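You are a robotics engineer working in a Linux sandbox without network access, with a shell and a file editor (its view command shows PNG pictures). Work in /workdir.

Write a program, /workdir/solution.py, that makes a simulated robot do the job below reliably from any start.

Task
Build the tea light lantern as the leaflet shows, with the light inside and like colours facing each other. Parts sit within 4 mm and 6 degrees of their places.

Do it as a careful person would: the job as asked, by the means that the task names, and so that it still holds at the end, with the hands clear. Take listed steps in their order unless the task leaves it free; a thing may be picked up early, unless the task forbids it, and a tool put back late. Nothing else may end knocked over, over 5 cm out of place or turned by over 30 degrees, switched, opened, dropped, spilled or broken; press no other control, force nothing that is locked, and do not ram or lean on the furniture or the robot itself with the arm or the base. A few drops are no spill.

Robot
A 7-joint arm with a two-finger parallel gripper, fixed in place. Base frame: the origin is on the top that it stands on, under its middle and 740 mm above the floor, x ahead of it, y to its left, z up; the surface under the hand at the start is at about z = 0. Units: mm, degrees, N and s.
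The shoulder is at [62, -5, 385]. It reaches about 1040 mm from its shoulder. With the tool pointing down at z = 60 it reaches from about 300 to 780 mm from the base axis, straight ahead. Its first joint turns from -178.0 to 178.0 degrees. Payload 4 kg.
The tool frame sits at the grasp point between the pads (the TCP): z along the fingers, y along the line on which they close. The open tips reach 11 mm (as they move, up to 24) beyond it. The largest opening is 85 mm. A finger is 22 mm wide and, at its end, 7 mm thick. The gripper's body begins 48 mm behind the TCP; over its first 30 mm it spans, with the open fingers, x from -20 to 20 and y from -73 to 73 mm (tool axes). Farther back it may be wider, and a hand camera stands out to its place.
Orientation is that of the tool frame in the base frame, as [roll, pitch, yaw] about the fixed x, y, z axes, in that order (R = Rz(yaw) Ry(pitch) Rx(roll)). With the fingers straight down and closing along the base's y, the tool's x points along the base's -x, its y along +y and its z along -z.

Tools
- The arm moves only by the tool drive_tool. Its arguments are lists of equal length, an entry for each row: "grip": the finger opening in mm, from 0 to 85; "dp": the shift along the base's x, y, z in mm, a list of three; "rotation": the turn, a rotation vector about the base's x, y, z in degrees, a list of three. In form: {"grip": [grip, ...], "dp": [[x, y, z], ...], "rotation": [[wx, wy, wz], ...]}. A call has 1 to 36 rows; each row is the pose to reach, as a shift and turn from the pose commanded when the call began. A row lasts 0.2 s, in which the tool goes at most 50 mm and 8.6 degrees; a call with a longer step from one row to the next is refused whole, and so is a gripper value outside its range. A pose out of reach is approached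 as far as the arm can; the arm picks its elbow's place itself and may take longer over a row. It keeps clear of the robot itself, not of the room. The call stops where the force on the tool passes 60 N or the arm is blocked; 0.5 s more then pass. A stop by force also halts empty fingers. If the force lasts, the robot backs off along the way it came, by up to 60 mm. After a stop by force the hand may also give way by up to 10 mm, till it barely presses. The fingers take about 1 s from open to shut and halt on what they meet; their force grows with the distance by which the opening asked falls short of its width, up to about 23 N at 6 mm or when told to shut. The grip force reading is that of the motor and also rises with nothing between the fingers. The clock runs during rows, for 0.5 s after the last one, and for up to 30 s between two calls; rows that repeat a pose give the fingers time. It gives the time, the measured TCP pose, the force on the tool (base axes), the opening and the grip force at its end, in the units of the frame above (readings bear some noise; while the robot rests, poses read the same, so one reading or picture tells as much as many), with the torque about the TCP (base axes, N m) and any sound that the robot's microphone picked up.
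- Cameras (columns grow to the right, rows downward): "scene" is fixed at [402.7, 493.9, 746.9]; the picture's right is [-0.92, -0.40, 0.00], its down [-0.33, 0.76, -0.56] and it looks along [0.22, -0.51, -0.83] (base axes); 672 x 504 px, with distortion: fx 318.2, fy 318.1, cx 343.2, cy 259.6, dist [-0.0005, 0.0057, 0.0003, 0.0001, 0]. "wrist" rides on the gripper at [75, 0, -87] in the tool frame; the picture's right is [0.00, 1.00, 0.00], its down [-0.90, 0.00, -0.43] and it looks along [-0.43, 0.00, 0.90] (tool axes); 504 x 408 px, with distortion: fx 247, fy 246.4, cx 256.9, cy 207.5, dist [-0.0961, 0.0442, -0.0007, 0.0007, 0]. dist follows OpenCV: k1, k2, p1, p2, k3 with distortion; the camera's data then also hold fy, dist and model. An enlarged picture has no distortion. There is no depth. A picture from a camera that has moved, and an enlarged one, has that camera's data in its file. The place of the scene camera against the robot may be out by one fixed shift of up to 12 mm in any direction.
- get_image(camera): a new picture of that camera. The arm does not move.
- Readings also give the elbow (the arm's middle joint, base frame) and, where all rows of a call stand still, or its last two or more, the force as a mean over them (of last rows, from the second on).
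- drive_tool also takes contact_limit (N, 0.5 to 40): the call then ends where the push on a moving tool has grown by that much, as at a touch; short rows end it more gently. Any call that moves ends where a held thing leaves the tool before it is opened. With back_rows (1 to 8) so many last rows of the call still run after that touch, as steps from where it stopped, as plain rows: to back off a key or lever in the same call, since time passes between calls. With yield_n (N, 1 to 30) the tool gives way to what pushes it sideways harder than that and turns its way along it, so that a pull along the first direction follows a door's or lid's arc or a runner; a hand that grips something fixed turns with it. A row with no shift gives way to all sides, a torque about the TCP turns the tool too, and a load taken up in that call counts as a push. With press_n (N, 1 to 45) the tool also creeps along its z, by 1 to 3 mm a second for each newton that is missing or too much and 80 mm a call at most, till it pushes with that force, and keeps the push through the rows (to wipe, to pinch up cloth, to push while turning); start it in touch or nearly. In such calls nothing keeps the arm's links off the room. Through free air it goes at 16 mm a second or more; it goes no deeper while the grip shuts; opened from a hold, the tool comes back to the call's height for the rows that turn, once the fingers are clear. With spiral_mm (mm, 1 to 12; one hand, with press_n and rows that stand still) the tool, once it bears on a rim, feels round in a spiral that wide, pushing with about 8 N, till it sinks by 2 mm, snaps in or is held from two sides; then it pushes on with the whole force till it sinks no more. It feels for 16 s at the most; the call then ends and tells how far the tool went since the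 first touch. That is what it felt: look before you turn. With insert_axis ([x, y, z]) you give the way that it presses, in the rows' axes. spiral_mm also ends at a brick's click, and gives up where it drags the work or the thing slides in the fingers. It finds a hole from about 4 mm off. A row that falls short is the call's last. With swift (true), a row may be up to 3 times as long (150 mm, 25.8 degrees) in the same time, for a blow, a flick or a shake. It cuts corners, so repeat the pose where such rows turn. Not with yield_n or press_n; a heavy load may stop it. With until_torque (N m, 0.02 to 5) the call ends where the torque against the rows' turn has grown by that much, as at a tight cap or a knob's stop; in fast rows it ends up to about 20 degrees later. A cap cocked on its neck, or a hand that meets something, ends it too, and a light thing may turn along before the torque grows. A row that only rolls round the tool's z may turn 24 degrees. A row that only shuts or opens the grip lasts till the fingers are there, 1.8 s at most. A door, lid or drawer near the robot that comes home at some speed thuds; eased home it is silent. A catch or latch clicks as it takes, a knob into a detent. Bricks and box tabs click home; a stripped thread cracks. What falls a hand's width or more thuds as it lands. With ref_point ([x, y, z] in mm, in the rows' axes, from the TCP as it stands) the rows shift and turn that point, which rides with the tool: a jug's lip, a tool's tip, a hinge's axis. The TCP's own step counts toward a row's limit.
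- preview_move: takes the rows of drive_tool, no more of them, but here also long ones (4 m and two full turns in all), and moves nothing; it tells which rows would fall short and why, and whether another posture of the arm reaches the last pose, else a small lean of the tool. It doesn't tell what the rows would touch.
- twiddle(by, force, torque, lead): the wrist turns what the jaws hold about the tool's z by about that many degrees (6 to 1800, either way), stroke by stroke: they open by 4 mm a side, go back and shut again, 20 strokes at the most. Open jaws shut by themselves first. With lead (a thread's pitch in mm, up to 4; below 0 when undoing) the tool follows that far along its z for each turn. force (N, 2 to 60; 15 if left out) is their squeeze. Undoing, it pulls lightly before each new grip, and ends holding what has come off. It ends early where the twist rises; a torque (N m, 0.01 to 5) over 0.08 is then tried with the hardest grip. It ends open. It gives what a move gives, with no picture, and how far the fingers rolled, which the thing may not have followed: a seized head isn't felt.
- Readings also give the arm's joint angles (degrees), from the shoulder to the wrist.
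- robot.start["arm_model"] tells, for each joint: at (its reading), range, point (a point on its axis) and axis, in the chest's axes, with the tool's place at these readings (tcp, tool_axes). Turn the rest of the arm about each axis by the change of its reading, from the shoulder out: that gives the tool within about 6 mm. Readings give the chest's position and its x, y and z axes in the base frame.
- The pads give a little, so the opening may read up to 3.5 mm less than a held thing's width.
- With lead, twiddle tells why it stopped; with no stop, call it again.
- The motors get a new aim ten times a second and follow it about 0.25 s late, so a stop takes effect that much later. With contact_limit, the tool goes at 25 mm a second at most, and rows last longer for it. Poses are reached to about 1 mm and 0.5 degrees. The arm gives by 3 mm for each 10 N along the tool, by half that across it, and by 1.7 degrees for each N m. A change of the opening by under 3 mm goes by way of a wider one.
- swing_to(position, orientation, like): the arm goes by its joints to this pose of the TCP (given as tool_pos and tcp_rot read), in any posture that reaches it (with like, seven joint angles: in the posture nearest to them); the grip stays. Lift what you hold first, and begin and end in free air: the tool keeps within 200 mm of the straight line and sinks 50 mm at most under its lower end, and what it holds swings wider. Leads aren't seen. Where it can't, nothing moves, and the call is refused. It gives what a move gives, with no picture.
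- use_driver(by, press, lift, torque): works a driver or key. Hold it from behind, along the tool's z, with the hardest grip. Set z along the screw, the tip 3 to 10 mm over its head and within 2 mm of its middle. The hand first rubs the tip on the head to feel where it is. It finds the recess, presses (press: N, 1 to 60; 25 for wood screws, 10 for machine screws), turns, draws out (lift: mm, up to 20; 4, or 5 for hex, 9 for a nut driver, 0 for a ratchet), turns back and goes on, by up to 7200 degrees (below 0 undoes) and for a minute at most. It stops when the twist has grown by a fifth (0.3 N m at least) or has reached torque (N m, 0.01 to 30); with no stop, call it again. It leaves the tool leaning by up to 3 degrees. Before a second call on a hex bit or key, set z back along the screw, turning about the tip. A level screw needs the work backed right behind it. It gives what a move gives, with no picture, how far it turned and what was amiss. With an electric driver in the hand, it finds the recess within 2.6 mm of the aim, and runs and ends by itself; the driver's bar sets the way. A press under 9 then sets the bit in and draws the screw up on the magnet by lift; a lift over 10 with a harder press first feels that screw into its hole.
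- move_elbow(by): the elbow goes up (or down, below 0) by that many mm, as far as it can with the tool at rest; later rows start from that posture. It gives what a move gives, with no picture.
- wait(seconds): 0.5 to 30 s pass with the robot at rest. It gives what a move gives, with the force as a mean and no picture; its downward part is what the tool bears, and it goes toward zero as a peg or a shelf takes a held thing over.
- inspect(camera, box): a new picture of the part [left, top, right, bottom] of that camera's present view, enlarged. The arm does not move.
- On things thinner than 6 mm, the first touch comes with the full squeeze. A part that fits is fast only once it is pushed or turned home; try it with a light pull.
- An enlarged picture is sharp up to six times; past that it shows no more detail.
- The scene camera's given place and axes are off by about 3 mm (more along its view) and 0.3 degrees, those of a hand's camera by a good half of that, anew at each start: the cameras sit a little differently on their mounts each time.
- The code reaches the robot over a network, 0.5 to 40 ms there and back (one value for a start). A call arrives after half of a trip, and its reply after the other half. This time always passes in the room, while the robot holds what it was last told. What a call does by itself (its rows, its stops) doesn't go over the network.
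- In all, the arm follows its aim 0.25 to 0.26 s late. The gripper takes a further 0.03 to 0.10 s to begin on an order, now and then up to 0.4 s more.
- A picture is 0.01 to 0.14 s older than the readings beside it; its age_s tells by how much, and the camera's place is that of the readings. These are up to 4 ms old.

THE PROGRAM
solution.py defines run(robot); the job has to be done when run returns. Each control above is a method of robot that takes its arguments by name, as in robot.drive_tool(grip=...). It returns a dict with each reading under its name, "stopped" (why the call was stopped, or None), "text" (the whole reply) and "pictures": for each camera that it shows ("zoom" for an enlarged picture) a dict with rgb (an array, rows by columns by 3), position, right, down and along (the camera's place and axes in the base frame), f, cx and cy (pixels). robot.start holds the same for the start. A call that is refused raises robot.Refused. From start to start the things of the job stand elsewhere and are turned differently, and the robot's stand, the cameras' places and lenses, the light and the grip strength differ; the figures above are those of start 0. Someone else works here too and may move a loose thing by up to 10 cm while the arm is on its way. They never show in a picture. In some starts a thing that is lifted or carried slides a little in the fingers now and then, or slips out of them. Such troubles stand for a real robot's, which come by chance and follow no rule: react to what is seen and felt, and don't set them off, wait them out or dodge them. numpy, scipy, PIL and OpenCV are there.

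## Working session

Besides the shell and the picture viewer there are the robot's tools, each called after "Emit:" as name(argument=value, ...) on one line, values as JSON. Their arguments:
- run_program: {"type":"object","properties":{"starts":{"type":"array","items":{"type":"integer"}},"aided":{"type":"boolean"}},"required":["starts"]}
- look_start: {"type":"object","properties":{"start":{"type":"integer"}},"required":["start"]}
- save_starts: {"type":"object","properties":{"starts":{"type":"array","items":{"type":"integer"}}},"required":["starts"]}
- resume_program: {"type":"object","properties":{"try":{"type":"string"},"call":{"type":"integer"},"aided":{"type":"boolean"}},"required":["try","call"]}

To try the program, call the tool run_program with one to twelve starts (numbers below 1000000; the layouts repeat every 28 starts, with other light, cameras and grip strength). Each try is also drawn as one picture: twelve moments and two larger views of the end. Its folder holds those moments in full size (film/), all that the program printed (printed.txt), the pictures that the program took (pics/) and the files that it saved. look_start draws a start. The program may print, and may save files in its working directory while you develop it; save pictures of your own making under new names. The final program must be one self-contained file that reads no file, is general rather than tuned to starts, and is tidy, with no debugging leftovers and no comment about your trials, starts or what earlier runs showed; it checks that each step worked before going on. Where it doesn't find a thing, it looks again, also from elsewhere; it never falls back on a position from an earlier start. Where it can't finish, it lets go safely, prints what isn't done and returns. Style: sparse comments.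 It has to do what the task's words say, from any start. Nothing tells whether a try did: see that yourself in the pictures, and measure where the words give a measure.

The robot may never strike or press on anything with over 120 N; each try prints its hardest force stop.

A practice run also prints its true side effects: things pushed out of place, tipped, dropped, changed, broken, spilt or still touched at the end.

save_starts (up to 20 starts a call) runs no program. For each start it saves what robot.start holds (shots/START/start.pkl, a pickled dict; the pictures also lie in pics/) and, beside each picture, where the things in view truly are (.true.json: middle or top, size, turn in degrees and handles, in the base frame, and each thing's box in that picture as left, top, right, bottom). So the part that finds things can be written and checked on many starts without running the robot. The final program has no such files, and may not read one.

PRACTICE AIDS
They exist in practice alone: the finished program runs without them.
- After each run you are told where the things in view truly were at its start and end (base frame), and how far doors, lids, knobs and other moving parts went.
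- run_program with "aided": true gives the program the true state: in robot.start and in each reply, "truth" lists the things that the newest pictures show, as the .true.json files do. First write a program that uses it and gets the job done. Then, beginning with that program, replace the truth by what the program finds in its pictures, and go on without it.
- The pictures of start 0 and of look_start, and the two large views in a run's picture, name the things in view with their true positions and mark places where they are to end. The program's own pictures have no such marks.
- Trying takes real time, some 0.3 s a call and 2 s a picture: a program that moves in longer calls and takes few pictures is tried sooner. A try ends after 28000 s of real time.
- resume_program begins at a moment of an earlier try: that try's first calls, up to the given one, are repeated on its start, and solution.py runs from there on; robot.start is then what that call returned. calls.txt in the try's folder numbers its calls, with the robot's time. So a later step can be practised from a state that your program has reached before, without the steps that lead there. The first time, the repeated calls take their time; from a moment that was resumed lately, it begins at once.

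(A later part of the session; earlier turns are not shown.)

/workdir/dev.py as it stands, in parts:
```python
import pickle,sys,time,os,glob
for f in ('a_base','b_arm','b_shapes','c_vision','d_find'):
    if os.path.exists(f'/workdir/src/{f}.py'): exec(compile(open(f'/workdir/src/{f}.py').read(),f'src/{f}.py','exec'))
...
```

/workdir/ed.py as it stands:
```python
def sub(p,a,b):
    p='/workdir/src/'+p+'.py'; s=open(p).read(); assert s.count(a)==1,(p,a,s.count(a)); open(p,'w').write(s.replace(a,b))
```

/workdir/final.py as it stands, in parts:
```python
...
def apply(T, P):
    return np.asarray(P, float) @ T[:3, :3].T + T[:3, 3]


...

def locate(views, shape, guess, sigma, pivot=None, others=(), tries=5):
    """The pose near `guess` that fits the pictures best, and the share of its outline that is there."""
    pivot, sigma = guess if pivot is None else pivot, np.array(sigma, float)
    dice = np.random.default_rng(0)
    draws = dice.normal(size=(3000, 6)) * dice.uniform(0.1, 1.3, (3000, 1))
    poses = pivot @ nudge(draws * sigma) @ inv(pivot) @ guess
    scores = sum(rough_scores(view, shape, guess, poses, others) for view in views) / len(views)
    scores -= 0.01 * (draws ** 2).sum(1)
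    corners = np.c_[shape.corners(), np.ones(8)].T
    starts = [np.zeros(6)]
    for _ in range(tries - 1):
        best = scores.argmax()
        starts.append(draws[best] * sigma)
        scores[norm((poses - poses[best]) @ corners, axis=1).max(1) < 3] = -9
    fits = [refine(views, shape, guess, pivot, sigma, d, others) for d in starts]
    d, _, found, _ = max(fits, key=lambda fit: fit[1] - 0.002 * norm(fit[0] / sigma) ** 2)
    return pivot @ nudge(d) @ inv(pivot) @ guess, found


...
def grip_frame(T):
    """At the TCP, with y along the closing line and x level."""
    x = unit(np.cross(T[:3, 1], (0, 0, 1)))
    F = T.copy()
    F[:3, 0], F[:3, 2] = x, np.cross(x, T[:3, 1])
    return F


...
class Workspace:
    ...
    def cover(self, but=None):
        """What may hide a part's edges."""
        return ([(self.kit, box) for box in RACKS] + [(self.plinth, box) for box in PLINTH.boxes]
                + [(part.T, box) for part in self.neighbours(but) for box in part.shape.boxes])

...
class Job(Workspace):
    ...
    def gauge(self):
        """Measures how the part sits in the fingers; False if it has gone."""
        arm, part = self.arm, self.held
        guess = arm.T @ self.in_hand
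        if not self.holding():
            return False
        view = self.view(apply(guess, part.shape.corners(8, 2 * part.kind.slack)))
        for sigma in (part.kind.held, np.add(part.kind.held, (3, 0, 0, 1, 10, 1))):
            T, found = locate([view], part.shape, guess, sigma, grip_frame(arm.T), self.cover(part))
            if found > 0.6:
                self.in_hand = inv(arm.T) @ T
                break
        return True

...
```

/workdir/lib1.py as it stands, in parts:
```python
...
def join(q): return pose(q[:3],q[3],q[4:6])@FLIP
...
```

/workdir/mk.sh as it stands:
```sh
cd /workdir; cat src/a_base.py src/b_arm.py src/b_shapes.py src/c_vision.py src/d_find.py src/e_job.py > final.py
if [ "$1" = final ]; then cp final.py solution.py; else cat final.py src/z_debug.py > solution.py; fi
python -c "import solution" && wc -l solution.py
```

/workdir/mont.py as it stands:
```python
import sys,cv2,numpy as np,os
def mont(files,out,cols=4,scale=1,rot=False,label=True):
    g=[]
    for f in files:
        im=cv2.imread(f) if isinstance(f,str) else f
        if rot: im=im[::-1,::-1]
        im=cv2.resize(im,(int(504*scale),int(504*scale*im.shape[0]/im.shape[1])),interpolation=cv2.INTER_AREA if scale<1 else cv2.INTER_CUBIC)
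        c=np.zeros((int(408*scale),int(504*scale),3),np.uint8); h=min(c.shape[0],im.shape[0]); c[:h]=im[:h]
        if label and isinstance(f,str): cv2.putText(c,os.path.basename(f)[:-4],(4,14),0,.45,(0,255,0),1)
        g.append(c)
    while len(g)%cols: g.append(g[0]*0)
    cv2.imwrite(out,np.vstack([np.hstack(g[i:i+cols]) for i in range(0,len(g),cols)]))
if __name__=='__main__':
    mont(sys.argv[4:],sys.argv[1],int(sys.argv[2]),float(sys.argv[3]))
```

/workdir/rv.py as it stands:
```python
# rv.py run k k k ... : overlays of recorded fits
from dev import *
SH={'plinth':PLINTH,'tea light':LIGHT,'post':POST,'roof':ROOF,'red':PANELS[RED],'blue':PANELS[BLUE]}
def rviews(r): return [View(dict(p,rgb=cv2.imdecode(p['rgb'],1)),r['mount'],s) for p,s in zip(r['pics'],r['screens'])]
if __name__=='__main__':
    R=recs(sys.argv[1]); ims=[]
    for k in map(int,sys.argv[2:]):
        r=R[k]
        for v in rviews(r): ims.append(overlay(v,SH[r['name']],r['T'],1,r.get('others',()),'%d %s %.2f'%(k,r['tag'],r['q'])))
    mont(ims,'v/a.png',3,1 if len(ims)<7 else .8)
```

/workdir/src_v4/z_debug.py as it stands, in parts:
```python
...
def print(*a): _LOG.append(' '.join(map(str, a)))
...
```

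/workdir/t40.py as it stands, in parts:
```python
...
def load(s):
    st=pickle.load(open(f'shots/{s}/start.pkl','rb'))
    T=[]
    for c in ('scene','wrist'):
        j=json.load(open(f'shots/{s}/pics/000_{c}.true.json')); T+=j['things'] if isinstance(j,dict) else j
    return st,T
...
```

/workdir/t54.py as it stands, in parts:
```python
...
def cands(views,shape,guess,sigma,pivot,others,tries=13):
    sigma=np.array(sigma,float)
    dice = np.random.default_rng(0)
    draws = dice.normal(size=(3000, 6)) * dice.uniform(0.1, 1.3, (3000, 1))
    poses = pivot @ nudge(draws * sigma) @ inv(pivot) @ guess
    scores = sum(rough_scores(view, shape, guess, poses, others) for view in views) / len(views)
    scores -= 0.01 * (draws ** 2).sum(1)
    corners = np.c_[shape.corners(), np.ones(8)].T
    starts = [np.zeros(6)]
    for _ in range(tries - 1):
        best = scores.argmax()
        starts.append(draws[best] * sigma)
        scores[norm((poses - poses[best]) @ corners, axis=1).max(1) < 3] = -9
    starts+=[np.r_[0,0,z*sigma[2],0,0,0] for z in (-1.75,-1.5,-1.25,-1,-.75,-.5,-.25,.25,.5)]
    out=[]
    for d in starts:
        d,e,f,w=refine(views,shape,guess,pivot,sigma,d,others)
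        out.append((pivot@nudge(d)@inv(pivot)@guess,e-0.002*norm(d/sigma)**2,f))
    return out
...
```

```bash
cd /workdir && cat > t56.py <<'E'
import pickle,numpy as np
res=pickle.load(open('v/t54.pkl','rb'))
S={'5':range(5),'13':range(13),'5+z':[*range(5),*range(13,22)],'all':range(22)}
last=None
for r in res:
    if not (r[4]>3.5 or r[5]>2.5): continue
    chain=last==(r[0],r[1]-1); last=(r[0],r[1])
    if chain and r[4]>2.2 and not r[3].endswith('carry'): continue
    if r[2]!='post' and r[5]<3 and r[4]<3.5: continue
    B=[r[6][list(idx)][r[6][list(idx),1].argmax()] for idx in S.values()]
    o=r[6][r[6][:,0].argmin()]
    print(r[0][5:],r[1],r[2],r[3][-5:],'guess %.1f |'%r[4],' | '.join('%.1f %.2f %.2f'%tuple(b) for b in B+[o]))
E
python t56.py
```

```text
031_start112 30 post <take guess 17.1 | 0.5 0.35 0.81 | 1.0 0.35 0.82 | 1.2 0.36 0.83 | 1.2 0.36 0.83 | 0.5 0.35 0.81
031_start112 34 post lower guess 1.9 | 0.3 0.38 0.68 | 0.3 0.38 0.68 | 0.3 0.38 0.68 | 0.3 0.38 0.68 | 0.3 0.38 0.68
031_start112 78 red <take guess 29.8 | 1.2 0.55 0.94 | 1.1 0.55 0.94 | 1.2 0.55 0.94 | 1.1 0.55 0.94 | 1.1 0.55 0.94
031_start112 85 red carry guess 8.0 | 2.8 0.66 0.99 | 2.8 0.66 0.99 | 2.8 0.66 0.99 | 2.8 0.66 0.99 | 0.7 0.52 0.81
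031_start112 87 red lower guess 2.5 | 3.1 0.62 0.92 | 3.2 0.62 0.92 | 3.1 0.62 0.92 | 3.2 0.62 0.92 | 2.2 0.38 0.88
031_start114 50 red carry guess 5.4 | 1.9 0.59 0.99 | 1.9 0.60 0.99 | 1.9 0.60 0.99 | 1.9 0.60 0.99 | 1.7 0.55 1.00
031_start114 58 red carry guess 8.1 | 1.5 0.62 0.97 | 1.5 0.62 0.97 | 1.5 0.62 0.97 | 1.5 0.62 0.97 | 1.3 0.58 0.97
031_start117 31 post carry guess 0.7 | 0.8 0.49 0.94 | 0.8 0.49 0.94 | 0.8 0.49 0.94 | 0.8 0.49 0.94 | 0.8 0.49 0.94
031_start117 33 post lower guess 2.4 | 1.0 0.49 0.94 | 1.0 0.49 0.94 | 1.0 0.49 0.94 | 1.0 0.49 0.94 | 1.0 0.49 0.94
031_start121 24 post <take guess 8.6 | 8.5 0.34 0.78 | 0.7 0.41 0.82 | 0.7 0.41 0.82 | 0.7 0.41 0.82 | 0.7 0.41 0.82
031_start121 25 post carry guess 8.5 | 7.8 0.34 0.74 | 0.5 0.40 0.78 | 7.8 0.34 0.75 | 0.5 0.40 0.78 | 0.5 0.40 0.78
031_start121 64 red carry guess 5.4 | 2.4 0.67 1.00 | 2.4 0.67 1.00 | 2.4 0.67 1.00 | 2.4 0.67 1.00 | 1.3 0.53 0.80
032_start200 48 red lower guess 7.2 | 1.2 0.65 0.98 | 1.2 0.65 0.98 | 1.2 0.65 0.98 | 1.2 0.65 0.98 | 1.2 0.65 0.98
032_start257 47 red carry guess 3.5 | 0.7 0.63 0.99 | 0.7 0.63 0.99 | 0.7 0.63 0.99 | 0.7 0.63 0.99 | 0.3 0.60 1.00
032_start257 64 blue lower guess 5.5 | 1.3 0.68 1.00 | 1.3 0.68 1.00 | 1.3 0.68 1.00 | 1.3 0.68 1.00 | 1.3 0.68 1.00
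032_start261 37 post carry guess 2.9 | 6.8 0.32 0.59 | 1.6 0.36 0.62 | 1.2 0.42 0.86 | 1.2 0.42 0.86 | 1.2 0.42 0.86
032_start261 72 blue carry guess 7.5 | 1.0 0.49 0.95 | 1.0 0.49 0.95 | 1.0 0.49 0.95 | 1.0 0.49 0.95 | 1.0 0.49 0.95
032_start261 80 blue carry guess 6.6 | 1.5 0.51 0.95 | 1.5 0.51 0.95 | 1.5 0.51 0.95 | 1.5 0.51 0.95 | 1.2 0.43 0.74
032_start276 67 blue lower guess 6.8 | 1.4 0.67 0.96 | 1.4 0.67 0.96 | 1.4 0.67 0.96 | 1.4 0.67 0.96 | 1.4 0.67 0.96
032_start276 74 blue carry guess 4.7 | 0.2 0.62 0.99 | 0.2 0.62 0.99 | 0.2 0.62 0.99 | 0.2 0.62 0.99 | 0.2 0.62 0.99
032_start279 47 red carry guess 2.1 | 3.4 0.50 0.87 | 3.4 0.50 0.87 | 3.4 0.50 0.87 | 3.4 0.50 0.87 | 2.4 0.28 0.59
034_start300 34 post <take guess 7.6 | 1.7 0.45 0.88 | 1.7 0.45 0.88 | 1.7 0.45 0.88 | 1.7 0.45 0.88 | 1.7 0.45 0.88
034_start300 50 post <take guess 6.4 | 0.7 0.62 0.93 | 0.7 0.62 0.93 | 0.7 0.62 0.93 | 0.7 0.62 0.93 | 0.7 0.62 0.93
034_start300 78 blue carry guess 7.0 | 1.2 0.54 0.95 | 1.2 0.54 0.95 | 1.2 0.54 0.95 | 1.2 0.54 0.95 | 1.2 0.46 0.76
034_start300 85 blue <take guess 15.9 | 0.9 0.64 0.99 | 0.9 0.64 0.99 | 0.9 0.64 0.99 | 0.9 0.64 0.99 | 0.6 0.61 0.98
034_start303 37 post lower guess 2.7 | 1.4 0.45 0.76 | 1.4 0.45 0.76 | 1.4 0.45 0.76 | 1.4 0.45 0.76 | 1.4 0.45 0.76
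034_start303 38 post lower guess 1.9 | 1.4 0.44 0.75 | 1.4 0.44 0.75 | 1.4 0.44 0.75 | 1.4 0.44 0.75 | 1.4 0.44 0.75
034_start303 47 post lower guess 11.3 | 5.7 0.36 0.68 | 1.5 0.36 0.71 | 5.7 0.36 0.68 | 1.5 0.36 0.71 | 1.5 0.36 0.71
034_start303 102 blue lower guess 2.8 | 3.1 0.69 1.00 | 3.1 0.69 1.00 | 3.1 0.69 1.00 | 3.1 0.69 1.00 | 3.1 0.69 1.00
034_start303 110 blue lower guess 1.0 | 3.1 0.55 0.94 | 2.3 0.66 0.94 | 2.3 0.66 0.95 | 2.3 0.66 0.94 | 2.3 0.66 0.95
034_start305 32 post carry guess 0.7 | 0.8 0.50 0.93 | 0.8 0.50 0.93 | 0.8 0.50 0.93 | 0.8 0.50 0.93 | 0.8 0.50 0.93
034_start305 59 red carry guess 5.1 | 1.2 0.72 1.00 | 1.2 0.72 1.00 | 1.2 0.72 1.00 | 1.2 0.72 1.00 | 0.8 0.68 0.99
034_start305 82 blue carry guess 7.2 | 0.8 0.56 0.98 | 0.8 0.56 0.98 | 0.8 0.56 0.98 | 0.8 0.56 0.98 | 0.8 0.56 0.98
034_start306 44 post lower guess 2.3 | 0.7 0.43 0.74 | 0.7 0.43 0.74 | 0.7 0.43 0.74 | 0.7 0.43 0.74 | 0.7 0.43 0.74
034_start306 104 blue lower guess 0.8 | 3.5 0.55 0.97 | 1.4 0.66 0.92 | 3.5 0.55 0.97 | 1.4 0.66 0.92 | 1.4 0.66 0.92
034_start309 72 blue carry guess 7.2 | 1.0 0.52 0.95 | 1.0 0.52 0.96 | 1.1 0.52 0.95 | 1.1 0.52 0.95 | 0.9 0.46 0.76
034_start311 81 blue lower guess 5.8 | 1.3 0.59 1.00 | 1.3 0.59 1.00 | 1.3 0.59 1.00 | 1.3 0.59 1.00 | 1.3 0.59 1.00
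035_start321 54 post <take guess 5.7 | 7.3 0.36 0.79 | 0.7 0.44 0.83 | 0.7 0.44 0.83 | 0.7 0.44 0.83 | 0.7 0.44 0.83
035_start321 55 post carry guess 8.0 | 7.0 0.38 0.80 | 7.0 0.38 0.80 | 0.7 0.43 0.81 | 0.7 0.43 0.81 | 0.7 0.43 0.81
035_start322 50 post <take guess 9.6 | 1.2 0.46 0.89 | 1.2 0.47 0.89 | 1.2 0.47 0.89 | 1.2 0.47 0.89 | 1.2 0.46 0.89
036_start404 66 blue carry guess 4.0 | 0.8 0.54 0.94 | 0.8 0.54 0.94 | 0.9 0.54 0.94 | 0.9 0.54 0.94 | 0.6 0.48 0.76
036_start404 74 blue carry guess 3.7 | 1.9 0.64 0.98 | 1.8 0.64 0.98 | 1.9 0.64 0.98 | 1.8 0.64 0.98 | 1.7 0.56 0.96
036_start407 61 red carry guess 12.7 | 1.9 0.65 0.99 | 1.9 0.65 0.99 | 1.9 0.65 0.99 | 1.9 0.65 0.99 | 1.4 0.62 0.98
037_start500 51 red <take guess 22.2 | 1.1 0.60 0.96 | 1.1 0.60 0.96 | 1.1 0.60 0.96 | 1.1 0.60 0.96 | 1.1 0.60 0.96
037_start502 75 blue <take guess 26.5 | 0.8 0.62 0.96 | 0.8 0.62 0.96 | 0.8 0.62 0.96 | 0.8 0.62 0.96 | 0.8 0.62 0.96
037_start503 38 post lower guess 2.1 | 1.0 0.51 0.87 | 1.0 0.51 0.87 | 1.0 0.51 0.87 | 1.0 0.51 0.87 | 1.0 0.51 0.87
037_start505 89 red carry guess 6.0 | 0.9 0.61 0.98 | 0.9 0.61 0.98 | 0.9 0.61 0.98 | 0.9 0.61 0.98 | 0.8 0.57 0.97
037_start509 30 post <take guess 10.3 | 0.7 0.65 0.97 | 0.6 0.65 0.97 | 0.6 0.65 0.97 | 0.6 0.65 0.97 | 0.6 0.65 0.97
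037_start509 53 red carry guess 5.4 | 1.0 0.62 0.97 | 1.0 0.62 0.97 | 1.0 0.62 0.97 | 1.0 0.62 0.97 | 1.0 0.62 0.97
037_start509 69 blue carry guess 8.2 | 1.0 0.52 0.95 | 1.0 0.52 0.95 | 1.0 0.52 0.95 | 1.0 0.52 0.95 | 0.8 0.45 0.74
039_start1000 62 red lower guess 5.5 | 1.9 0.64 0.99 | 1.9 0.64 0.99 | 1.9 0.64 0.99 | 1.9 0.64 0.99 | 1.9 0.64 0.99
039_start1004 32 post <take guess 15.0 | 2.8 0.32 0.63 | 4.3 0.33 0.56 | 1.4 0.39 0.76 | 1.4 0.39 0.76 | 1.4 0.39 0.75
039_start1004 33 post carry guess 2.8 | 3.2 0.32 0.60 | 5.0 0.37 0.77 | 1.5 0.41 0.90 | 1.5 0.41 0.90 | 1.5 0.41 0.90
039_start1004 34 post carry guess 2.8 | 4.4 0.40 0.75 | 4.4 0.40 0.75 | 4.4 0.40 0.75 | 4.4 0.40 0.75 | 1.6 0.40 0.81
039_start1004 48 post lower guess 1.8 | 3.0 0.31 0.59 | 2.7 0.31 0.60 | 0.9 0.41 0.89 | 0.9 0.41 0.89 | 0.9 0.41 0.89
039_start1004 49 post lower guess 2.0 | 4.6 0.34 0.67 | 1.9 0.39 0.81 | 1.9 0.39 0.82 | 1.9 0.39 0.82 | 1.8 0.26 0.58
039_start1004 79 red carry guess 5.2 | 0.9 0.70 1.00 | 0.9 0.70 1.00 | 0.9 0.70 1.00 | 0.9 0.70 1.00 | 0.6 0.55 0.82
039_start113 61 red carry guess 5.5 | 0.9 0.64 1.00 | 0.9 0.64 1.00 | 0.9 0.64 1.00 | 0.9 0.64 1.00 | 0.9 0.64 1.00
039_start113 77 blue carry guess 5.0 | 1.1 0.52 0.96 | 1.0 0.52 0.96 | 1.1 0.52 0.96 | 1.0 0.52 0.96 | 1.0 0.52 0.96
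039_start306 48 red lower guess 2.3 | 3.0 0.64 0.97 | 3.0 0.64 0.97 | 3.0 0.64 0.97 | 3.0 0.64 0.97 | 2.9 0.54 0.94
```

```bash
cd /workdir && python - <<'E'
from ed import sub
sub('c_vision','''def locate(views, shape, guess, sigma, pivot=None, others=(), tries=5):
    """The pose near `guess` that fits the pictures best, and the share of its outline that is there."""
''','''def locate(views, shape, guess, sigma, pivot=None, others=(), tries=5, slides=()):
    """The pose near `guess` that fits the pictures best, and the share of its outline that is there.

    `slides` are shifts along the pivot's z from which to start as well.
    """
''')
sub('c_vision','''    starts = [np.zeros(6)]
    for _ in range(tries - 1):''','''    starts = [np.r_[0.0, 0, z, 0, 0, 0] for z in (0, *slides)]
    for _ in range(tries - 1):''')
sub('e_job','''        for sigma in (part.kind.held, np.add(part.kind.held, (3, 0, 0, 1, 10, 1))):
            T, found = locate([view], part.shape, guess, sigma, grip_frame(arm.T), self.cover(part))
''','''        slides = np.arange(-2 * part.kind.slack, 6, 3)
        for sigma in (part.kind.held, np.add(part.kind.held, (3, 0, 0, 1, 10, 1))):
            T, found = locate([view], part.shape, guess, sigma, grip_frame(arm.T), self.cover(part), slides=slides)
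''')
E
ls src; grep -n "locate" src/*debug* src/z* src/f* 2>/dev/null
cat > t57.py <<'E'
import os
os.environ['OMP_NUM_THREADS']='1';os.environ['OPENBLAS_NUM_THREADS']='1'
from dev import *
from rv import rviews,SH
from multiprocessing import Pool
cv2.setNumThreads(1)
MID={'post':41.5,'red':50,'blue':50,'tea light':19,'roof':25}
SL={'post':10,'red':10,'blue':10,'tea light':4,'roof':5}
def work(d):
    R=pickle.load(open(d+'/rec.pkl','rb')); out=[]
    for k,r in enumerate(R):
        if r.get('truth') is None or 'gauge<' not in r['tag'] or 'sigma' not in r: continue
        m=(0,0,MID[r['name']]); c=np.array(r['truth']['centre'])
        eg,e0=norm(apply(r['guess'],m)-c),norm(apply(r['T'],m)-c)
        if eg>30 or (SL[r['name']]==10 and not (eg>3.5 or e0>2.5 or k%7==0)): continue
        vs=rviews(r); row=[]
        for sl in ((),np.arange(-2*SL[r['name']],6,3)):
            T,q=locate(vs,SH[r['name']],r['guess'],r['sigma'],r['pivot'],r['others'],slides=sl)
            row+=[norm(apply(T,m)-c),q]
        out.append((d,k,r['name'],*row))
    return out
if __name__=='__main__':
    ds=[d for d in sorted(glob.glob('runs/03[0-9]_start*')) if os.path.exists(d+'/rec.pkl')]
    with Pool() as p: res=sum(p.map(work,ds,1),[])
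    for n in MID:
        A=np.array([r[3:] for r in res if r[2]==n])
        print(n,len(A),'median',np.median(A,0),'bad accepted',[int(((A[:,i]>2.5)&(A[:,i+1]>.6)).sum()) for i in (0,2)],'rejected',[int((A[:,i]<=.6).sum()) for i in (1,3)],'worse',int((A[:,2]>A[:,0]+1).sum()),'better',int((A[:,2]<A[:,0]-1).sum()))
    for r in res:
        if r[5]>r[3]+1: print(r[:3],np.array(r[3:]))
E
time python t57.py
```

```text
a_base.py
b_arm.py
b_shapes.py
c_vision.py
d_find.py
e_job.py
exp1.py
exp2.py
z_debug.py
src/z_debug.py:36:_locate = locate
src/z_debug.py:37:def locate(views, shape, guess, sigma, pivot=None, others=(), tries=5):
src/z_debug.py:38:    T, q = _locate(views, shape, guess, sigma, pivot, others, tries)
src/z_debug.py:36:_locate = locate
src/z_debug.py:37:def locate(views, shape, guess, sigma, pivot=None, others=(), tries=5):
src/z_debug.py:38:    T, q = _locate(views, shape, guess, sigma, pivot, others, tries)
post 219 median [0.87 0.87 0.86 0.87] bad accepted [42, 30] rejected [11, 6] worse 0 better 23
red 133 median [1.6  0.98 1.61 0.99] bad accepted [31, 31] rejected [0, 0] worse 0 better 0
blue 104 median [1.26 0.98 1.25 0.98] bad accepted [13, 9] rejected [0, 0] worse 1 better 3
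tea light 302 median [0.92 0.85 0.91 0.85] bad accepted [12, 10] rejected [33, 32] worse 1 better 7
roof 226 median [0.67 0.96 0.67 0.96] bad accepted [1, 1] rejected [0, 0] worse 0 better 0
('runs/034_start306', 105, 'blue') [2.83 0.93 4.52 0.93]
('runs/035_start326', 22, 'tea light') [17.01  0.57 20.33  0.56]
real	7m24.211s
user	14m20.380s
sys	0m14.436s
```

```bash
cd /workdir && sed -i 's/^def locate(views, shape, guess, sigma, pivot=None, others=(), tries=5):/def locate(views, shape, guess, sigma, pivot=None, others=(), tries=5, slides=()):/; s/_locate(views, shape, guess, sigma, pivot, others, tries)/_locate(views, shape, guess, sigma, pivot, others, tries, slides)/' src/z_debug.py && sh mk.sh final && diff sol_038.py solution.py; awk 'length>120' solution.py | wc -l; python -c "import solution"; rm -rf src_v5; cp -r src src_v5
```

```text
1612 solution.py
470c470,474
<     edges = [prism(outline, 0, 100, GOLD), tenon[tenon[:, 5] > 0.5], rim(oblong(4), -17, GOLD, -1)]
---
>     shoulder = np.vstack([edge(np.r_[x, -9, 0], np.r_[x + 2.5, -9, 0], (0, 0, -1), (0, -1, 0), GOLD, 1)
>                           for x in (-9, 6.5)])
>     shoulder[:, 13] = 0.8  # only its ends tell it from the tenon's tip
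>     edges = [prism(outline, 0, 100, GOLD), turned(shoulder, QUARTERS), tenon[tenon[:, 5] > 0.5],
>              rim(oblong(4), -17, GOLD, -1)]
687,688c691,695
< def locate(views, shape, guess, sigma, pivot=None, others=(), tries=5):
<     """The pose near `guess` that fits the pictures best, and the share of its outline that is there."""
---
> def locate(views, shape, guess, sigma, pivot=None, others=(), tries=5, slides=()):
>     """The pose near `guess` that fits the pictures best, and the share of its outline that is there.
> 
>     `slides` are shifts along the pivot's z from which to start as well.
>     """
696c703
<     starts = [np.zeros(6)]
---
>     starts = [np.r_[0.0, 0, z, 0, 0, 0] for z in (0, *slides)]
1452a1460
>         slides = np.arange(-2 * part.kind.slack, 6, 3)
1454c1462
<             T, found = locate([view], part.shape, guess, sigma, grip_frame(arm.T), self.cover(part))
---
>             T, found = locate([view], part.shape, guess, sigma, grip_frame(arm.T), self.cover(part), slides=slides)
0
```

Emit:
run_program(starts=[1011,1012,1013,1014,1016,1017,1018,1019,1020,1021,1022,1023], aided=false)

```text
start 1011: the program ran to its end; ended at 421 s after 327 calls; force stops 0; side effects: none; picture: runs/040_start1011/film.png
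truly, at the start (base frame, mm): battery tea light middle [737.0, 265.0, 27.0], turned -170.0 degrees; grooved lantern post middle [625.0, 215.0, 70.0], turned 0.0 degrees; grooved lantern post middle [678.0, 215.0, 70.0], turned 0.0 degrees; grooved lantern post middle [731.0, 215.0, 70.0], turned 0.0 degrees; grooved lantern post middle [784.0, 215.0, 70.0], turned 0.0 degrees; red window panel middle [375.0, 220.0, 58.0], turned -90.0 degrees; blue window panel middle [325.0, 220.0, 58.0], turned -90.0 degrees; red window panel middle [275.0, 220.0, 58.0], turned -90.0 degrees; blue window panel middle [225.0, 220.0, 58.0], turned -90.0 degrees; stepped lantern roof middle [321.0, 98.0, 33.0], turned -171.0 degrees; marble lantern plinth middle [500.0, 185.0, 23.0], turned -180.0 degrees; black project board middle [500.0, 160.0, 15.0], turned -180.0 degrees
truly, at the end (base frame, mm): grooved lantern post middle [458.0, 227.0, 74.0], turned -90.0 degrees; grooved lantern post middle [542.0, 228.0, 74.0], turned -180.0 degrees; grooved lantern post middle [542.0, 143.0, 74.0], turned 90.0 degrees; red window panel middle [499.0, 228.0, 82.0], turned -180.0 degrees; stepped lantern roof middle [499.0, 185.0, 149.0], turned 180.0 degrees; marble lantern plinth middle [500.0, 185.0, 23.0], turned -180.0 degrees; black project board middle [500.0, 160.0, 15.0], turned 180.0 degrees; lantern leaflet middle [525.0, -112.0, 133.0], turned 179.0 degrees
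The lantern is built.

start 1012: the program ran to its end; ended at 419 s after 333 calls; force stops 0; side effects: none; picture: runs/040_start1012/film.png
truly, at the start (base frame, mm): battery tea light middle [767.0, 83.0, 27.0], turned 171.0 degrees; grooved lantern post middle [675.0, 215.0, 70.0], turned 0.0 degrees; grooved lantern post middle [728.0, 215.0, 70.0], turned 0.0 degrees; grooved lantern post middle [781.0, 215.0, 70.0], turned 0.0 degrees; grooved lantern post middle [834.0, 215.0, 70.0], turned 0.0 degrees; red window panel middle [425.0, 220.0, 58.0], turned -90.0 degrees; blue window panel middle [375.0, 220.0, 58.0], turned -90.0 degrees; red window panel middle [325.0, 220.0, 58.0], turned -90.0 degrees; blue window panel middle [275.0, 220.0, 58.0], turned -90.0 degrees; stepped lantern roof middle [365.0, 85.0, 33.0], turned -180.0 degrees; lantern leaflet middle [535.0, -108.0, 133.0], turned -180.0 degrees; marble lantern plinth middle [550.0, 185.0, 23.0], turned -180.0 degrees; black project board middle [550.0, 160.0, 15.0], turned -180.0 degrees
truly, at the end (base frame, mm): grooved lantern post middle [508.0, 227.0, 74.0], turned -90.0 degrees; grooved lantern post middle [592.0, 227.0, 74.0], turned 179.0 degrees; grooved lantern post middle [508.0, 142.0, 74.0], turned 0.0 degrees; grooved lantern post middle [592.0, 142.0, 74.0], turned 91.0 degrees; red window panel middle [550.0, 227.0, 82.0], turned -180.0 degrees; blue window panel middle [508.0, 185.0, 82.0], turned -90.0 degrees; stepped lantern roof middle [551.0, 184.0, 149.0], turned -179.0 degrees; marble lantern plinth middle [550.0, 184.0, 23.0], turned 180.0 degrees; black project board middle [550.0, 160.0, 15.0], turned -180.0 degrees; lantern leaflet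 middle [535.0, -108.0, 133.0], turned -180.0 degrees
The lantern is built.

start 1013: the program ran to its end; ended at 424 s after 333 calls; force stops 0; side effects: none; picture: runs/040_start1013/film.png
truly, at the start (base frame, mm): battery tea light middle [172.0, -704.0, 27.0], turned -4.0 degrees; grooved lantern post middle [265.0, -625.0, 70.0], turned -90.0 degrees; grooved lantern post middle [265.0, -678.0, 70.0], turned -90.0 degrees; grooved lantern post middle [265.0, -731.0, 70.0], turned -90.0 degrees; grooved lantern post middle [265.0, -784.0, 70.0], turned -90.0 degrees; red window panel middle [270.0, -375.0, 58.0], turned 180.0 degrees; blue window panel middle [270.0, -325.0, 58.0], turned 180.0 degrees; red window panel middle [270.0, -275.0, 58.0], turned 180.0 degrees; blue window panel middle [270.0, -225.0, 58.0], turned 180.0 degrees; stepped lantern roof middle [142.0, -264.0, 33.0], turned -94.0 degrees; marble lantern plinth middle [235.0, -500.0, 23.0], turned 90.0 degrees; black project board middle [210.0, -500.0, 15.0], turned 90.0 degrees; lantern leaflet middle [-53.0, -479.0, 133.0], turned 93.0 degrees
truly, at the end (base frame, mm): grooved lantern post middle [277.0, -542.0, 74.0], turned 90.0 degrees; grooved lantern post middle [193.0, -459.0, 74.0], turned -91.0 degrees; grooved lantern post middle [193.0, -542.0, 74.0], turned 1.0 degrees; red window panel middle [192.0, -500.0, 82.0], turned 90.0 degrees; stepped lantern roof middle [236.0, -500.0, 149.0], turned -90.0 degrees; marble lantern plinth middle [235.0, -500.0, 23.0], turned 90.0 degrees; black project board middle [210.0, -500.0, 15.0], turned 90.0 degrees; lantern leaflet middle [-53.0, -479.0, 133.0], turned 93.0 degrees
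The lantern is built.

start 1014: the program ran to its end; ended at 417 s after 316 calls; force stops 0; side effects: none; picture: runs/040_start1014/film.png
truly, at the start (base frame, mm): battery tea light middle [700.0, 276.0, 27.0], turned 78.0 degrees; grooved lantern post middle [675.0, 215.0, 70.0], turned 0.0 degrees; grooved lantern post middle [728.0, 215.0, 70.0], turned 0.0 degrees; grooved lantern post middle [781.0, 215.0, 70.0], turned 0.0 degrees; grooved lantern post middle [834.0, 215.0, 70.0], turned 0.0 degrees; red window panel middle [425.0, 220.0, 58.0], turned -90.0 degrees; blue window panel middle [375.0, 220.0, 58.0], turned -90.0 degrees; red window panel middle [325.0, 220.0, 58.0], turned -90.0 degrees; blue window panel middle [275.0, 220.0, 58.0], turned -90.0 degrees; stepped lantern roof middle [406.0, 74.0, 33.0], turned -95.0 degrees; lantern leaflet middle [413.0, -117.0, 133.0], turned 180.0 degrees; black project board middle [550.0, 160.0, 15.0], turned -180.0 degrees; marble lantern plinth middle [550.0, 185.0, 23.0], turned -180.0 degrees
truly, at the end (base frame, mm): grooved lantern post middle [508.0, 226.0, 74.0], turned -90.0 degrees; grooved lantern post middle [592.0, 226.0, 74.0], turned 180.0 degrees; grooved lantern post middle [507.0, 143.0, 74.0], turned 0.0 degrees; grooved lantern post middle [592.0, 143.0, 74.0], turned 90.0 degrees; red window panel middle [550.0, 226.0, 82.0], turned -180.0 degrees; stepped lantern roof middle [549.0, 185.0, 149.0], turned -90.0 degrees; marble lantern plinth middle [550.0, 184.0, 23.0], turned 180.0 degrees; black project board middle [550.0, 160.0, 15.0], turned -180.0 degrees; lantern leaflet middle [413.0, -117.0, 133.0], turned 180.0 degrees
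The lantern is built.

start 1016: the program ran to its end; ended at 410 s after 317 calls; force stops 0; side effects: none; picture: runs/040_start1016/film.png
truly, at the start (base frame, mm): battery tea light middle [31.0, -418.0, 27.0], turned -25.0 degrees; grooved lantern post middle [215.0, -575.0, 70.0], turned -90.0 degrees; grooved lantern post middle [215.0, -628.0, 70.0], turned -90.0 degrees; grooved lantern post middle [215.0, -681.0, 70.0], turned -90.0 degrees; grooved lantern post middle [215.0, -734.0, 70.0], turned -90.0 degrees; red window panel middle [220.0, -325.0, 58.0], turned 180.0 degrees; blue window panel middle [220.0, -275.0, 58.0], turned 180.0 degrees; red window panel middle [220.0, -225.0, 58.0], turned 180.0 degrees; blue window panel middle [220.0, -175.0, 58.0], turned 180.0 degrees; stepped lantern roof middle [87.0, -230.0, 33.0], turned -33.0 degrees; lantern leaflet middle [-111.0, -434.0, 133.0], turned 91.0 degrees; marble lantern plinth middle [185.0, -450.0, 23.0], turned 90.0 degrees; black project board middle [160.0, -450.0, 15.0], turned 90.0 degrees
truly, at the end (base frame, mm): grooved lantern post middle [228.0, -408.0, 74.0], turned -179.0 degrees; grooved lantern post middle [228.0, -492.0, 74.0], turned 90.0 degrees; grooved lantern post middle [144.0, -492.0, 74.0], turned 0.0 degrees; red window panel middle [228.0, -450.0, 82.0], turned 90.0 degrees; stepped lantern roof middle [185.0, -450.0, 149.0], turned 0.0 degrees; marble lantern plinth middle [186.0, -450.0, 23.0], turned 90.0 degrees; black project board middle [160.0, -450.0, 15.0], turned 90.0 degrees; lantern leaflet middle [-111.0, -434.0, 133.0], turned 91.0 degrees
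The lantern is built.

start 1017: the program ran to its end; ended at 433 s after 324 calls; force stops 0; side effects: none; picture: runs/040_start1017/film.png
truly, at the start (base frame, mm): battery tea light middle [573.0, 360.0, 25.0], turned -68.0 degrees; grooved lantern post middle [675.0, 265.0, 70.0], turned 0.0 degrees; grooved lantern post middle [728.0, 265.0, 70.0], turned 0.0 degrees; grooved lantern post middle [781.0, 265.0, 70.0], turned 0.0 degrees; grooved lantern post middle [834.0, 265.0, 70.0], turned 0.0 degrees; red window panel middle [425.0, 270.0, 58.0], turned -90.0 degrees; blue window panel middle [375.0, 270.0, 58.0], turned -90.0 degrees; red window panel middle [325.0, 270.0, 58.0], turned -90.0 degrees; blue window panel middle [275.0, 270.0, 58.0], turned -90.0 degrees; stepped lantern roof middle [319.0, 150.0, 33.0], turned 9.0 degrees; marble lantern plinth middle [550.0, 235.0, 23.0], turned -180.0 degrees; black project board middle [550.0, 210.0, 15.0], turned -180.0 degrees
truly, at the end (base frame, mm): grooved lantern post middle [508.0, 277.0, 74.0], turned -90.0 degrees; grooved lantern post middle [592.0, 277.0, 74.0], turned -179.0 degrees; grooved lantern post middle [508.0, 193.0, 74.0], turned 0.0 degrees; red window panel middle [549.0, 277.0, 82.0], turned -180.0 degrees; stepped lantern roof middle [550.0, 235.0, 149.0], turned 1.0 degrees; marble lantern plinth middle [550.0, 235.0, 23.0], turned -180.0 degrees; black project board middle [550.0, 210.0, 15.0], turned -180.0 degrees; lantern leaflet middle [629.0, -61.0, 133.0], turned 179.0 degrees
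The lantern is built.

start 1018: the program ran to its end; ended at 432 s after 346 calls; force stops 0; side effects: none; picture: runs/040_start1018/film.png
truly, at the start (base frame, mm): battery tea light middle [463.0, 86.0, 27.0], turned 88.0 degrees; grooved lantern post middle [675.0, 215.0, 70.0], turned 0.0 degrees; grooved lantern post middle [728.0, 215.0, 70.0], turned 0.0 degrees; grooved lantern post middle [781.0, 215.0, 70.0], turned 0.0 degrees; grooved lantern post middle [834.0, 215.0, 70.0], turned 0.0 degrees; red window panel middle [425.0, 220.0, 58.0], turned -90.0 degrees; blue window panel middle [375.0, 220.0, 58.0], turned -90.0 degrees; red window panel middle [325.0, 220.0, 58.0], turned -90.0 degrees; blue window panel middle [275.0, 220.0, 58.0], turned -90.0 degrees; stepped lantern roof middle [365.0, 85.0, 33.0], turned -180.0 degrees; marble lantern plinth middle [550.0, 185.0, 23.0], turned -180.0 degrees; black project board middle [550.0, 160.0, 15.0], turned -180.0 degrees; lantern leaflet middle [552.0, -93.0, 133.0], turned -180.0 degrees
truly, at the end (base frame, mm): grooved lantern post middle [508.0, 228.0, 74.0], turned -90.0 degrees; grooved lantern post middle [591.0, 227.0, 74.0], turned -180.0 degrees; grooved lantern post middle [508.0, 143.0, 74.0], turned -1.0 degrees; grooved lantern post middle [592.0, 143.0, 74.0], turned 90.0 degrees; red window panel middle [549.0, 227.0, 82.0], turned 180.0 degrees; blue window panel middle [508.0, 186.0, 82.0], turned -90.0 degrees; stepped lantern roof middle [549.0, 185.0, 149.0], turned -180.0 degrees; marble lantern plinth middle [549.0, 186.0, 23.0], turned 180.0 degrees; black project board middle [550.0, 160.0, 15.0], turned 180.0 degrees; lantern leaflet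 middle [552.0, -93.0, 133.0], turned -180.0 degrees
The lantern is built.

start 1019: the program ran to its end; ended at 426 s after 333 calls; force stops 0; side effects: none; picture: runs/040_start1019/film.png
truly, at the start (base frame, mm): battery tea light middle [515.0, 88.0, 27.0], turned 109.0 degrees; grooved lantern post middle [675.0, 215.0, 70.0], turned 0.0 degrees; grooved lantern post middle [728.0, 215.0, 70.0], turned 0.0 degrees; grooved lantern post middle [781.0, 215.0, 70.0], turned 0.0 degrees; grooved lantern post middle [834.0, 215.0, 70.0], turned 0.0 degrees; red window panel middle [425.0, 220.0, 58.0], turned -90.0 degrees; blue window panel middle [375.0, 220.0, 58.0], turned -90.0 degrees; red window panel middle [325.0, 220.0, 58.0], turned -90.0 degrees; blue window panel middle [275.0, 220.0, 58.0], turned -90.0 degrees; stepped lantern roof middle [314.0, 76.0, 33.0], turned -111.0 degrees; lantern leaflet middle [550.0, -110.0, 133.0], turned 180.0 degrees; marble lantern plinth middle [550.0, 185.0, 23.0], turned -180.0 degrees; black project board middle [550.0, 160.0, 15.0], turned -180.0 degrees
truly, at the end (base frame, mm): grooved lantern post middle [508.0, 227.0, 74.0], turned -90.0 degrees; grooved lantern post middle [592.0, 227.0, 74.0], turned -180.0 degrees; grooved lantern post middle [508.0, 143.0, 74.0], turned 0.0 degrees; grooved lantern post middle [592.0, 143.0, 74.0], turned 90.0 degrees; red window panel middle [549.0, 227.0, 82.0], turned -180.0 degrees; blue window panel middle [508.0, 184.0, 82.0], turned -90.0 degrees; stepped lantern roof middle [550.0, 185.0, 149.0], turned -90.0 degrees; marble lantern plinth middle [550.0, 185.0, 23.0], turned -180.0 degrees; black project board middle [550.0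, 160.0, 15.0], turned -180.0 degrees; lantern leaflet middle [550.0, -110.0, 133.0], turned 180.0 degrees
The lantern is built.

start 1020: the program ran to its end; ended at 413 s after 322 calls; force stops 0; side effects: none; picture: runs/040_start1020/film.png
truly, at the start (base frame, mm): battery tea light middle [769.0, 187.0, 27.0], turned 29.0 degrees; grooved lantern post middle [675.0, 115.0, 70.0], turned 0.0 degrees; grooved lantern post middle [728.0, 115.0, 70.0], turned 0.0 degrees; grooved lantern post middle [781.0, 115.0, 70.0], turned 0.0 degrees; grooved lantern post middle [834.0, 115.0, 70.0], turned 0.0 degrees; red window panel middle [425.0, 120.0, 58.0], turned -90.0 degrees; blue window panel middle [375.0, 120.0, 58.0], turned -90.0 degrees; red window panel middle [325.0, 120.0, 58.0], turned -90.0 degrees; blue window panel middle [275.0, 120.0, 58.0], turned -90.0 degrees; stepped lantern roof middle [355.0, 4.0, 33.0], turned 171.0 degrees; lantern leaflet middle [559.0, -206.0, 133.0], turned -179.0 degrees; black project board middle [550.0, 60.0, 15.0], turned -180.0 degrees; marble lantern plinth middle [550.0, 85.0, 23.0], turned -180.0 degrees
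truly, at the end (base frame, mm): grooved lantern post middle [508.0, 127.0, 74.0], turned -90.0 degrees; grooved lantern post middle [592.0, 127.0, 74.0], turned -180.0 degrees; grooved lantern post middle [508.0, 43.0, 74.0], turned 0.0 degrees; grooved lantern post middle [592.0, 43.0, 74.0], turned 91.0 degrees; red window panel middle [550.0, 127.0, 82.0], turned -180.0 degrees; blue window panel middle [508.0, 84.0, 82.0], turned -90.0 degrees; stepped lantern roof middle [549.0, 84.0, 149.0], turned -179.0 degrees; marble lantern plinth middle [550.0, 85.0, 23.0], turned -180.0 degrees; black project board middle [550.0, 60.0, 15.0], turned 180.0 degrees; lantern leaflet middle [559.0, -206.0, 133.0], turned -179.0 degrees
The lantern is built.

start 1021: the program ran to its end; ended at 385 s after 292 calls; force stops 0; side effects: none; picture: runs/040_start1021/film.png
truly, at the start (base frame, mm): battery tea light middle [540.0, 130.0, 27.0], turned 112.0 degrees; grooved lantern post middle [625.0, 265.0, 70.0], turned 0.0 degrees; grooved lantern post middle [678.0, 265.0, 70.0], turned 0.0 degrees; grooved lantern post middle [731.0, 265.0, 70.0], turned 0.0 degrees; grooved lantern post middle [784.0, 265.0, 70.0], turned 0.0 degrees; red window panel middle [375.0, 270.0, 58.0], turned -90.0 degrees; blue window panel middle [325.0, 270.0, 58.0], turned -90.0 degrees; red window panel middle [275.0, 270.0, 58.0], turned -90.0 degrees; blue window panel middle [225.0, 270.0, 58.0], turned -90.0 degrees; stepped lantern roof middle [336.0, 109.0, 33.0], turned 0.0 degrees; lantern leaflet middle [500.0, -60.0, 133.0], turned 180.0 degrees; marble lantern plinth middle [500.0, 235.0, 23.0], turned -180.0 degrees; black project board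 middle [500.0, 210.0, 15.0], turned -180.0 degrees
truly, at the end (base frame, mm): grooved lantern post middle [458.0, 277.0, 74.0], turned -90.0 degrees; grooved lantern post middle [542.0, 277.0, 74.0], turned 179.0 degrees; grooved lantern post middle [458.0, 193.0, 74.0], turned 0.0 degrees; red window panel middle [500.0, 277.0, 82.0], turned -180.0 degrees; blue window panel middle [458.0, 234.0, 82.0], turned -90.0 degrees; stepped lantern roof middle [500.0, 236.0, 149.0], turned 1.0 degrees; marble lantern plinth middle [500.0, 235.0, 23.0], turned -180.0 degrees; black project board middle [500.0, 210.0, 15.0], turned -180.0 degrees; lantern leaflet middle [500.0, -60.0, 133.0], turned 180.0 degrees
The lantern is built.

start 1022: the program ran to its end; ended at 411 s after 301 calls; force stops 0; side effects: none; picture: runs/040_start1022/film.png
truly, at the start (base frame, mm): battery tea light middle [547.0, 359.0, 27.0], turned 19.0 degrees; grooved lantern post middle [375.0, 235.0, 70.0], turned 180.0 degrees; grooved lantern post middle [322.0, 235.0, 70.0], turned 180.0 degrees; grooved lantern post middle [269.0, 235.0, 70.0], turned 180.0 degrees; grooved lantern post middle [216.0, 235.0, 70.0], turned 180.0 degrees; red window panel middle [625.0, 230.0, 58.0], turned 90.0 degrees; blue window panel middle [675.0, 230.0, 58.0], turned 90.0 degrees; red window panel middle [725.0, 230.0, 58.0], turned 90.0 degrees; blue window panel middle [775.0, 230.0, 58.0], turned 90.0 degrees; stepped lantern roof middle [747.0, 363.0, 33.0], turned -87.0 degrees; marble lantern plinth middle [500.0, 265.0, 23.0], turned 0.0 degrees; black project board middle [500.0, 290.0, 15.0], turned 0.0 degrees
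truly, at the end (base frame, mm): grooved lantern post middle [543.0, 307.0, 74.0], turned 180.0 degrees; grooved lantern post middle [458.0, 307.0, 74.0], turned -91.0 degrees; red window panel middle [500.0, 307.0, 82.0], turned 0.0 degrees; stepped lantern roof middle [501.0, 265.0, 149.0], turned -91.0 degrees; marble lantern plinth middle [500.0, 265.0, 23.0], turned 0.0 degrees; black project board middle [500.0, 290.0, 15.0], turned 0.0 degrees; lantern leaflet middle [498.0, 550.0, 133.0], turned -2.0 degrees
The lantern is built.

start 1023: the program ran to its end; ended at 470 s after 350 calls; force stops 0; side effects: none; picture: runs/040_start1023/film.png
truly, at the start (base frame, mm): battery tea light middle [500.0, 56.0, 27.0], turned 136.0 degrees; grooved lantern post middle [575.0, 215.0, 70.0], turned 0.0 degrees; grooved lantern post middle [628.0, 215.0, 70.0], turned 0.0 degrees; grooved lantern post middle [681.0, 215.0, 70.0], turned 0.0 degrees; grooved lantern post middle [734.0, 215.0, 70.0], turned 0.0 degrees; red window panel middle [325.0, 220.0, 58.0], turned -90.0 degrees; blue window panel middle [275.0, 220.0, 58.0], turned -90.0 degrees; red window panel middle [225.0, 220.0, 58.0], turned -90.0 degrees; blue window panel middle [175.0, 220.0, 58.0], turned -90.0 degrees; stepped lantern roof middle [220.0, 77.0, 33.0], turned 93.0 degrees; lantern leaflet middle [459.0, -113.0, 133.0], turned 179.0 degrees; marble lantern plinth middle [450.0, 185.0, 23.0], turned -180.0 degrees; black project board middle [450.0, 160.0, 15.0], turned -180.0 degrees
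truly, at the end (base frame, mm): grooved lantern post middle [408.0, 228.0, 74.0], turned -90.0 degrees; grooved lantern post middle [492.0, 144.0, 74.0], turned 90.0 degrees; grooved lantern post middle [492.0, 228.0, 74.0], turned 179.0 degrees; blue window panel middle [492.0, 186.0, 82.0], turned -90.0 degrees; red window panel middle [450.0, 228.0, 82.0], turned -180.0 degrees; stepped lantern roof middle [450.0, 185.0, 149.0], turned 90.0 degrees; marble lantern plinth middle [450.0, 186.0, 23.0], turned -180.0 degrees; black project board middle [450.0, 160.0, 15.0], turned -180.0 degrees; lantern leaflet middle [459.0, -113.0, 133.0], turned 179.0 degrees
The lantern is built.
```

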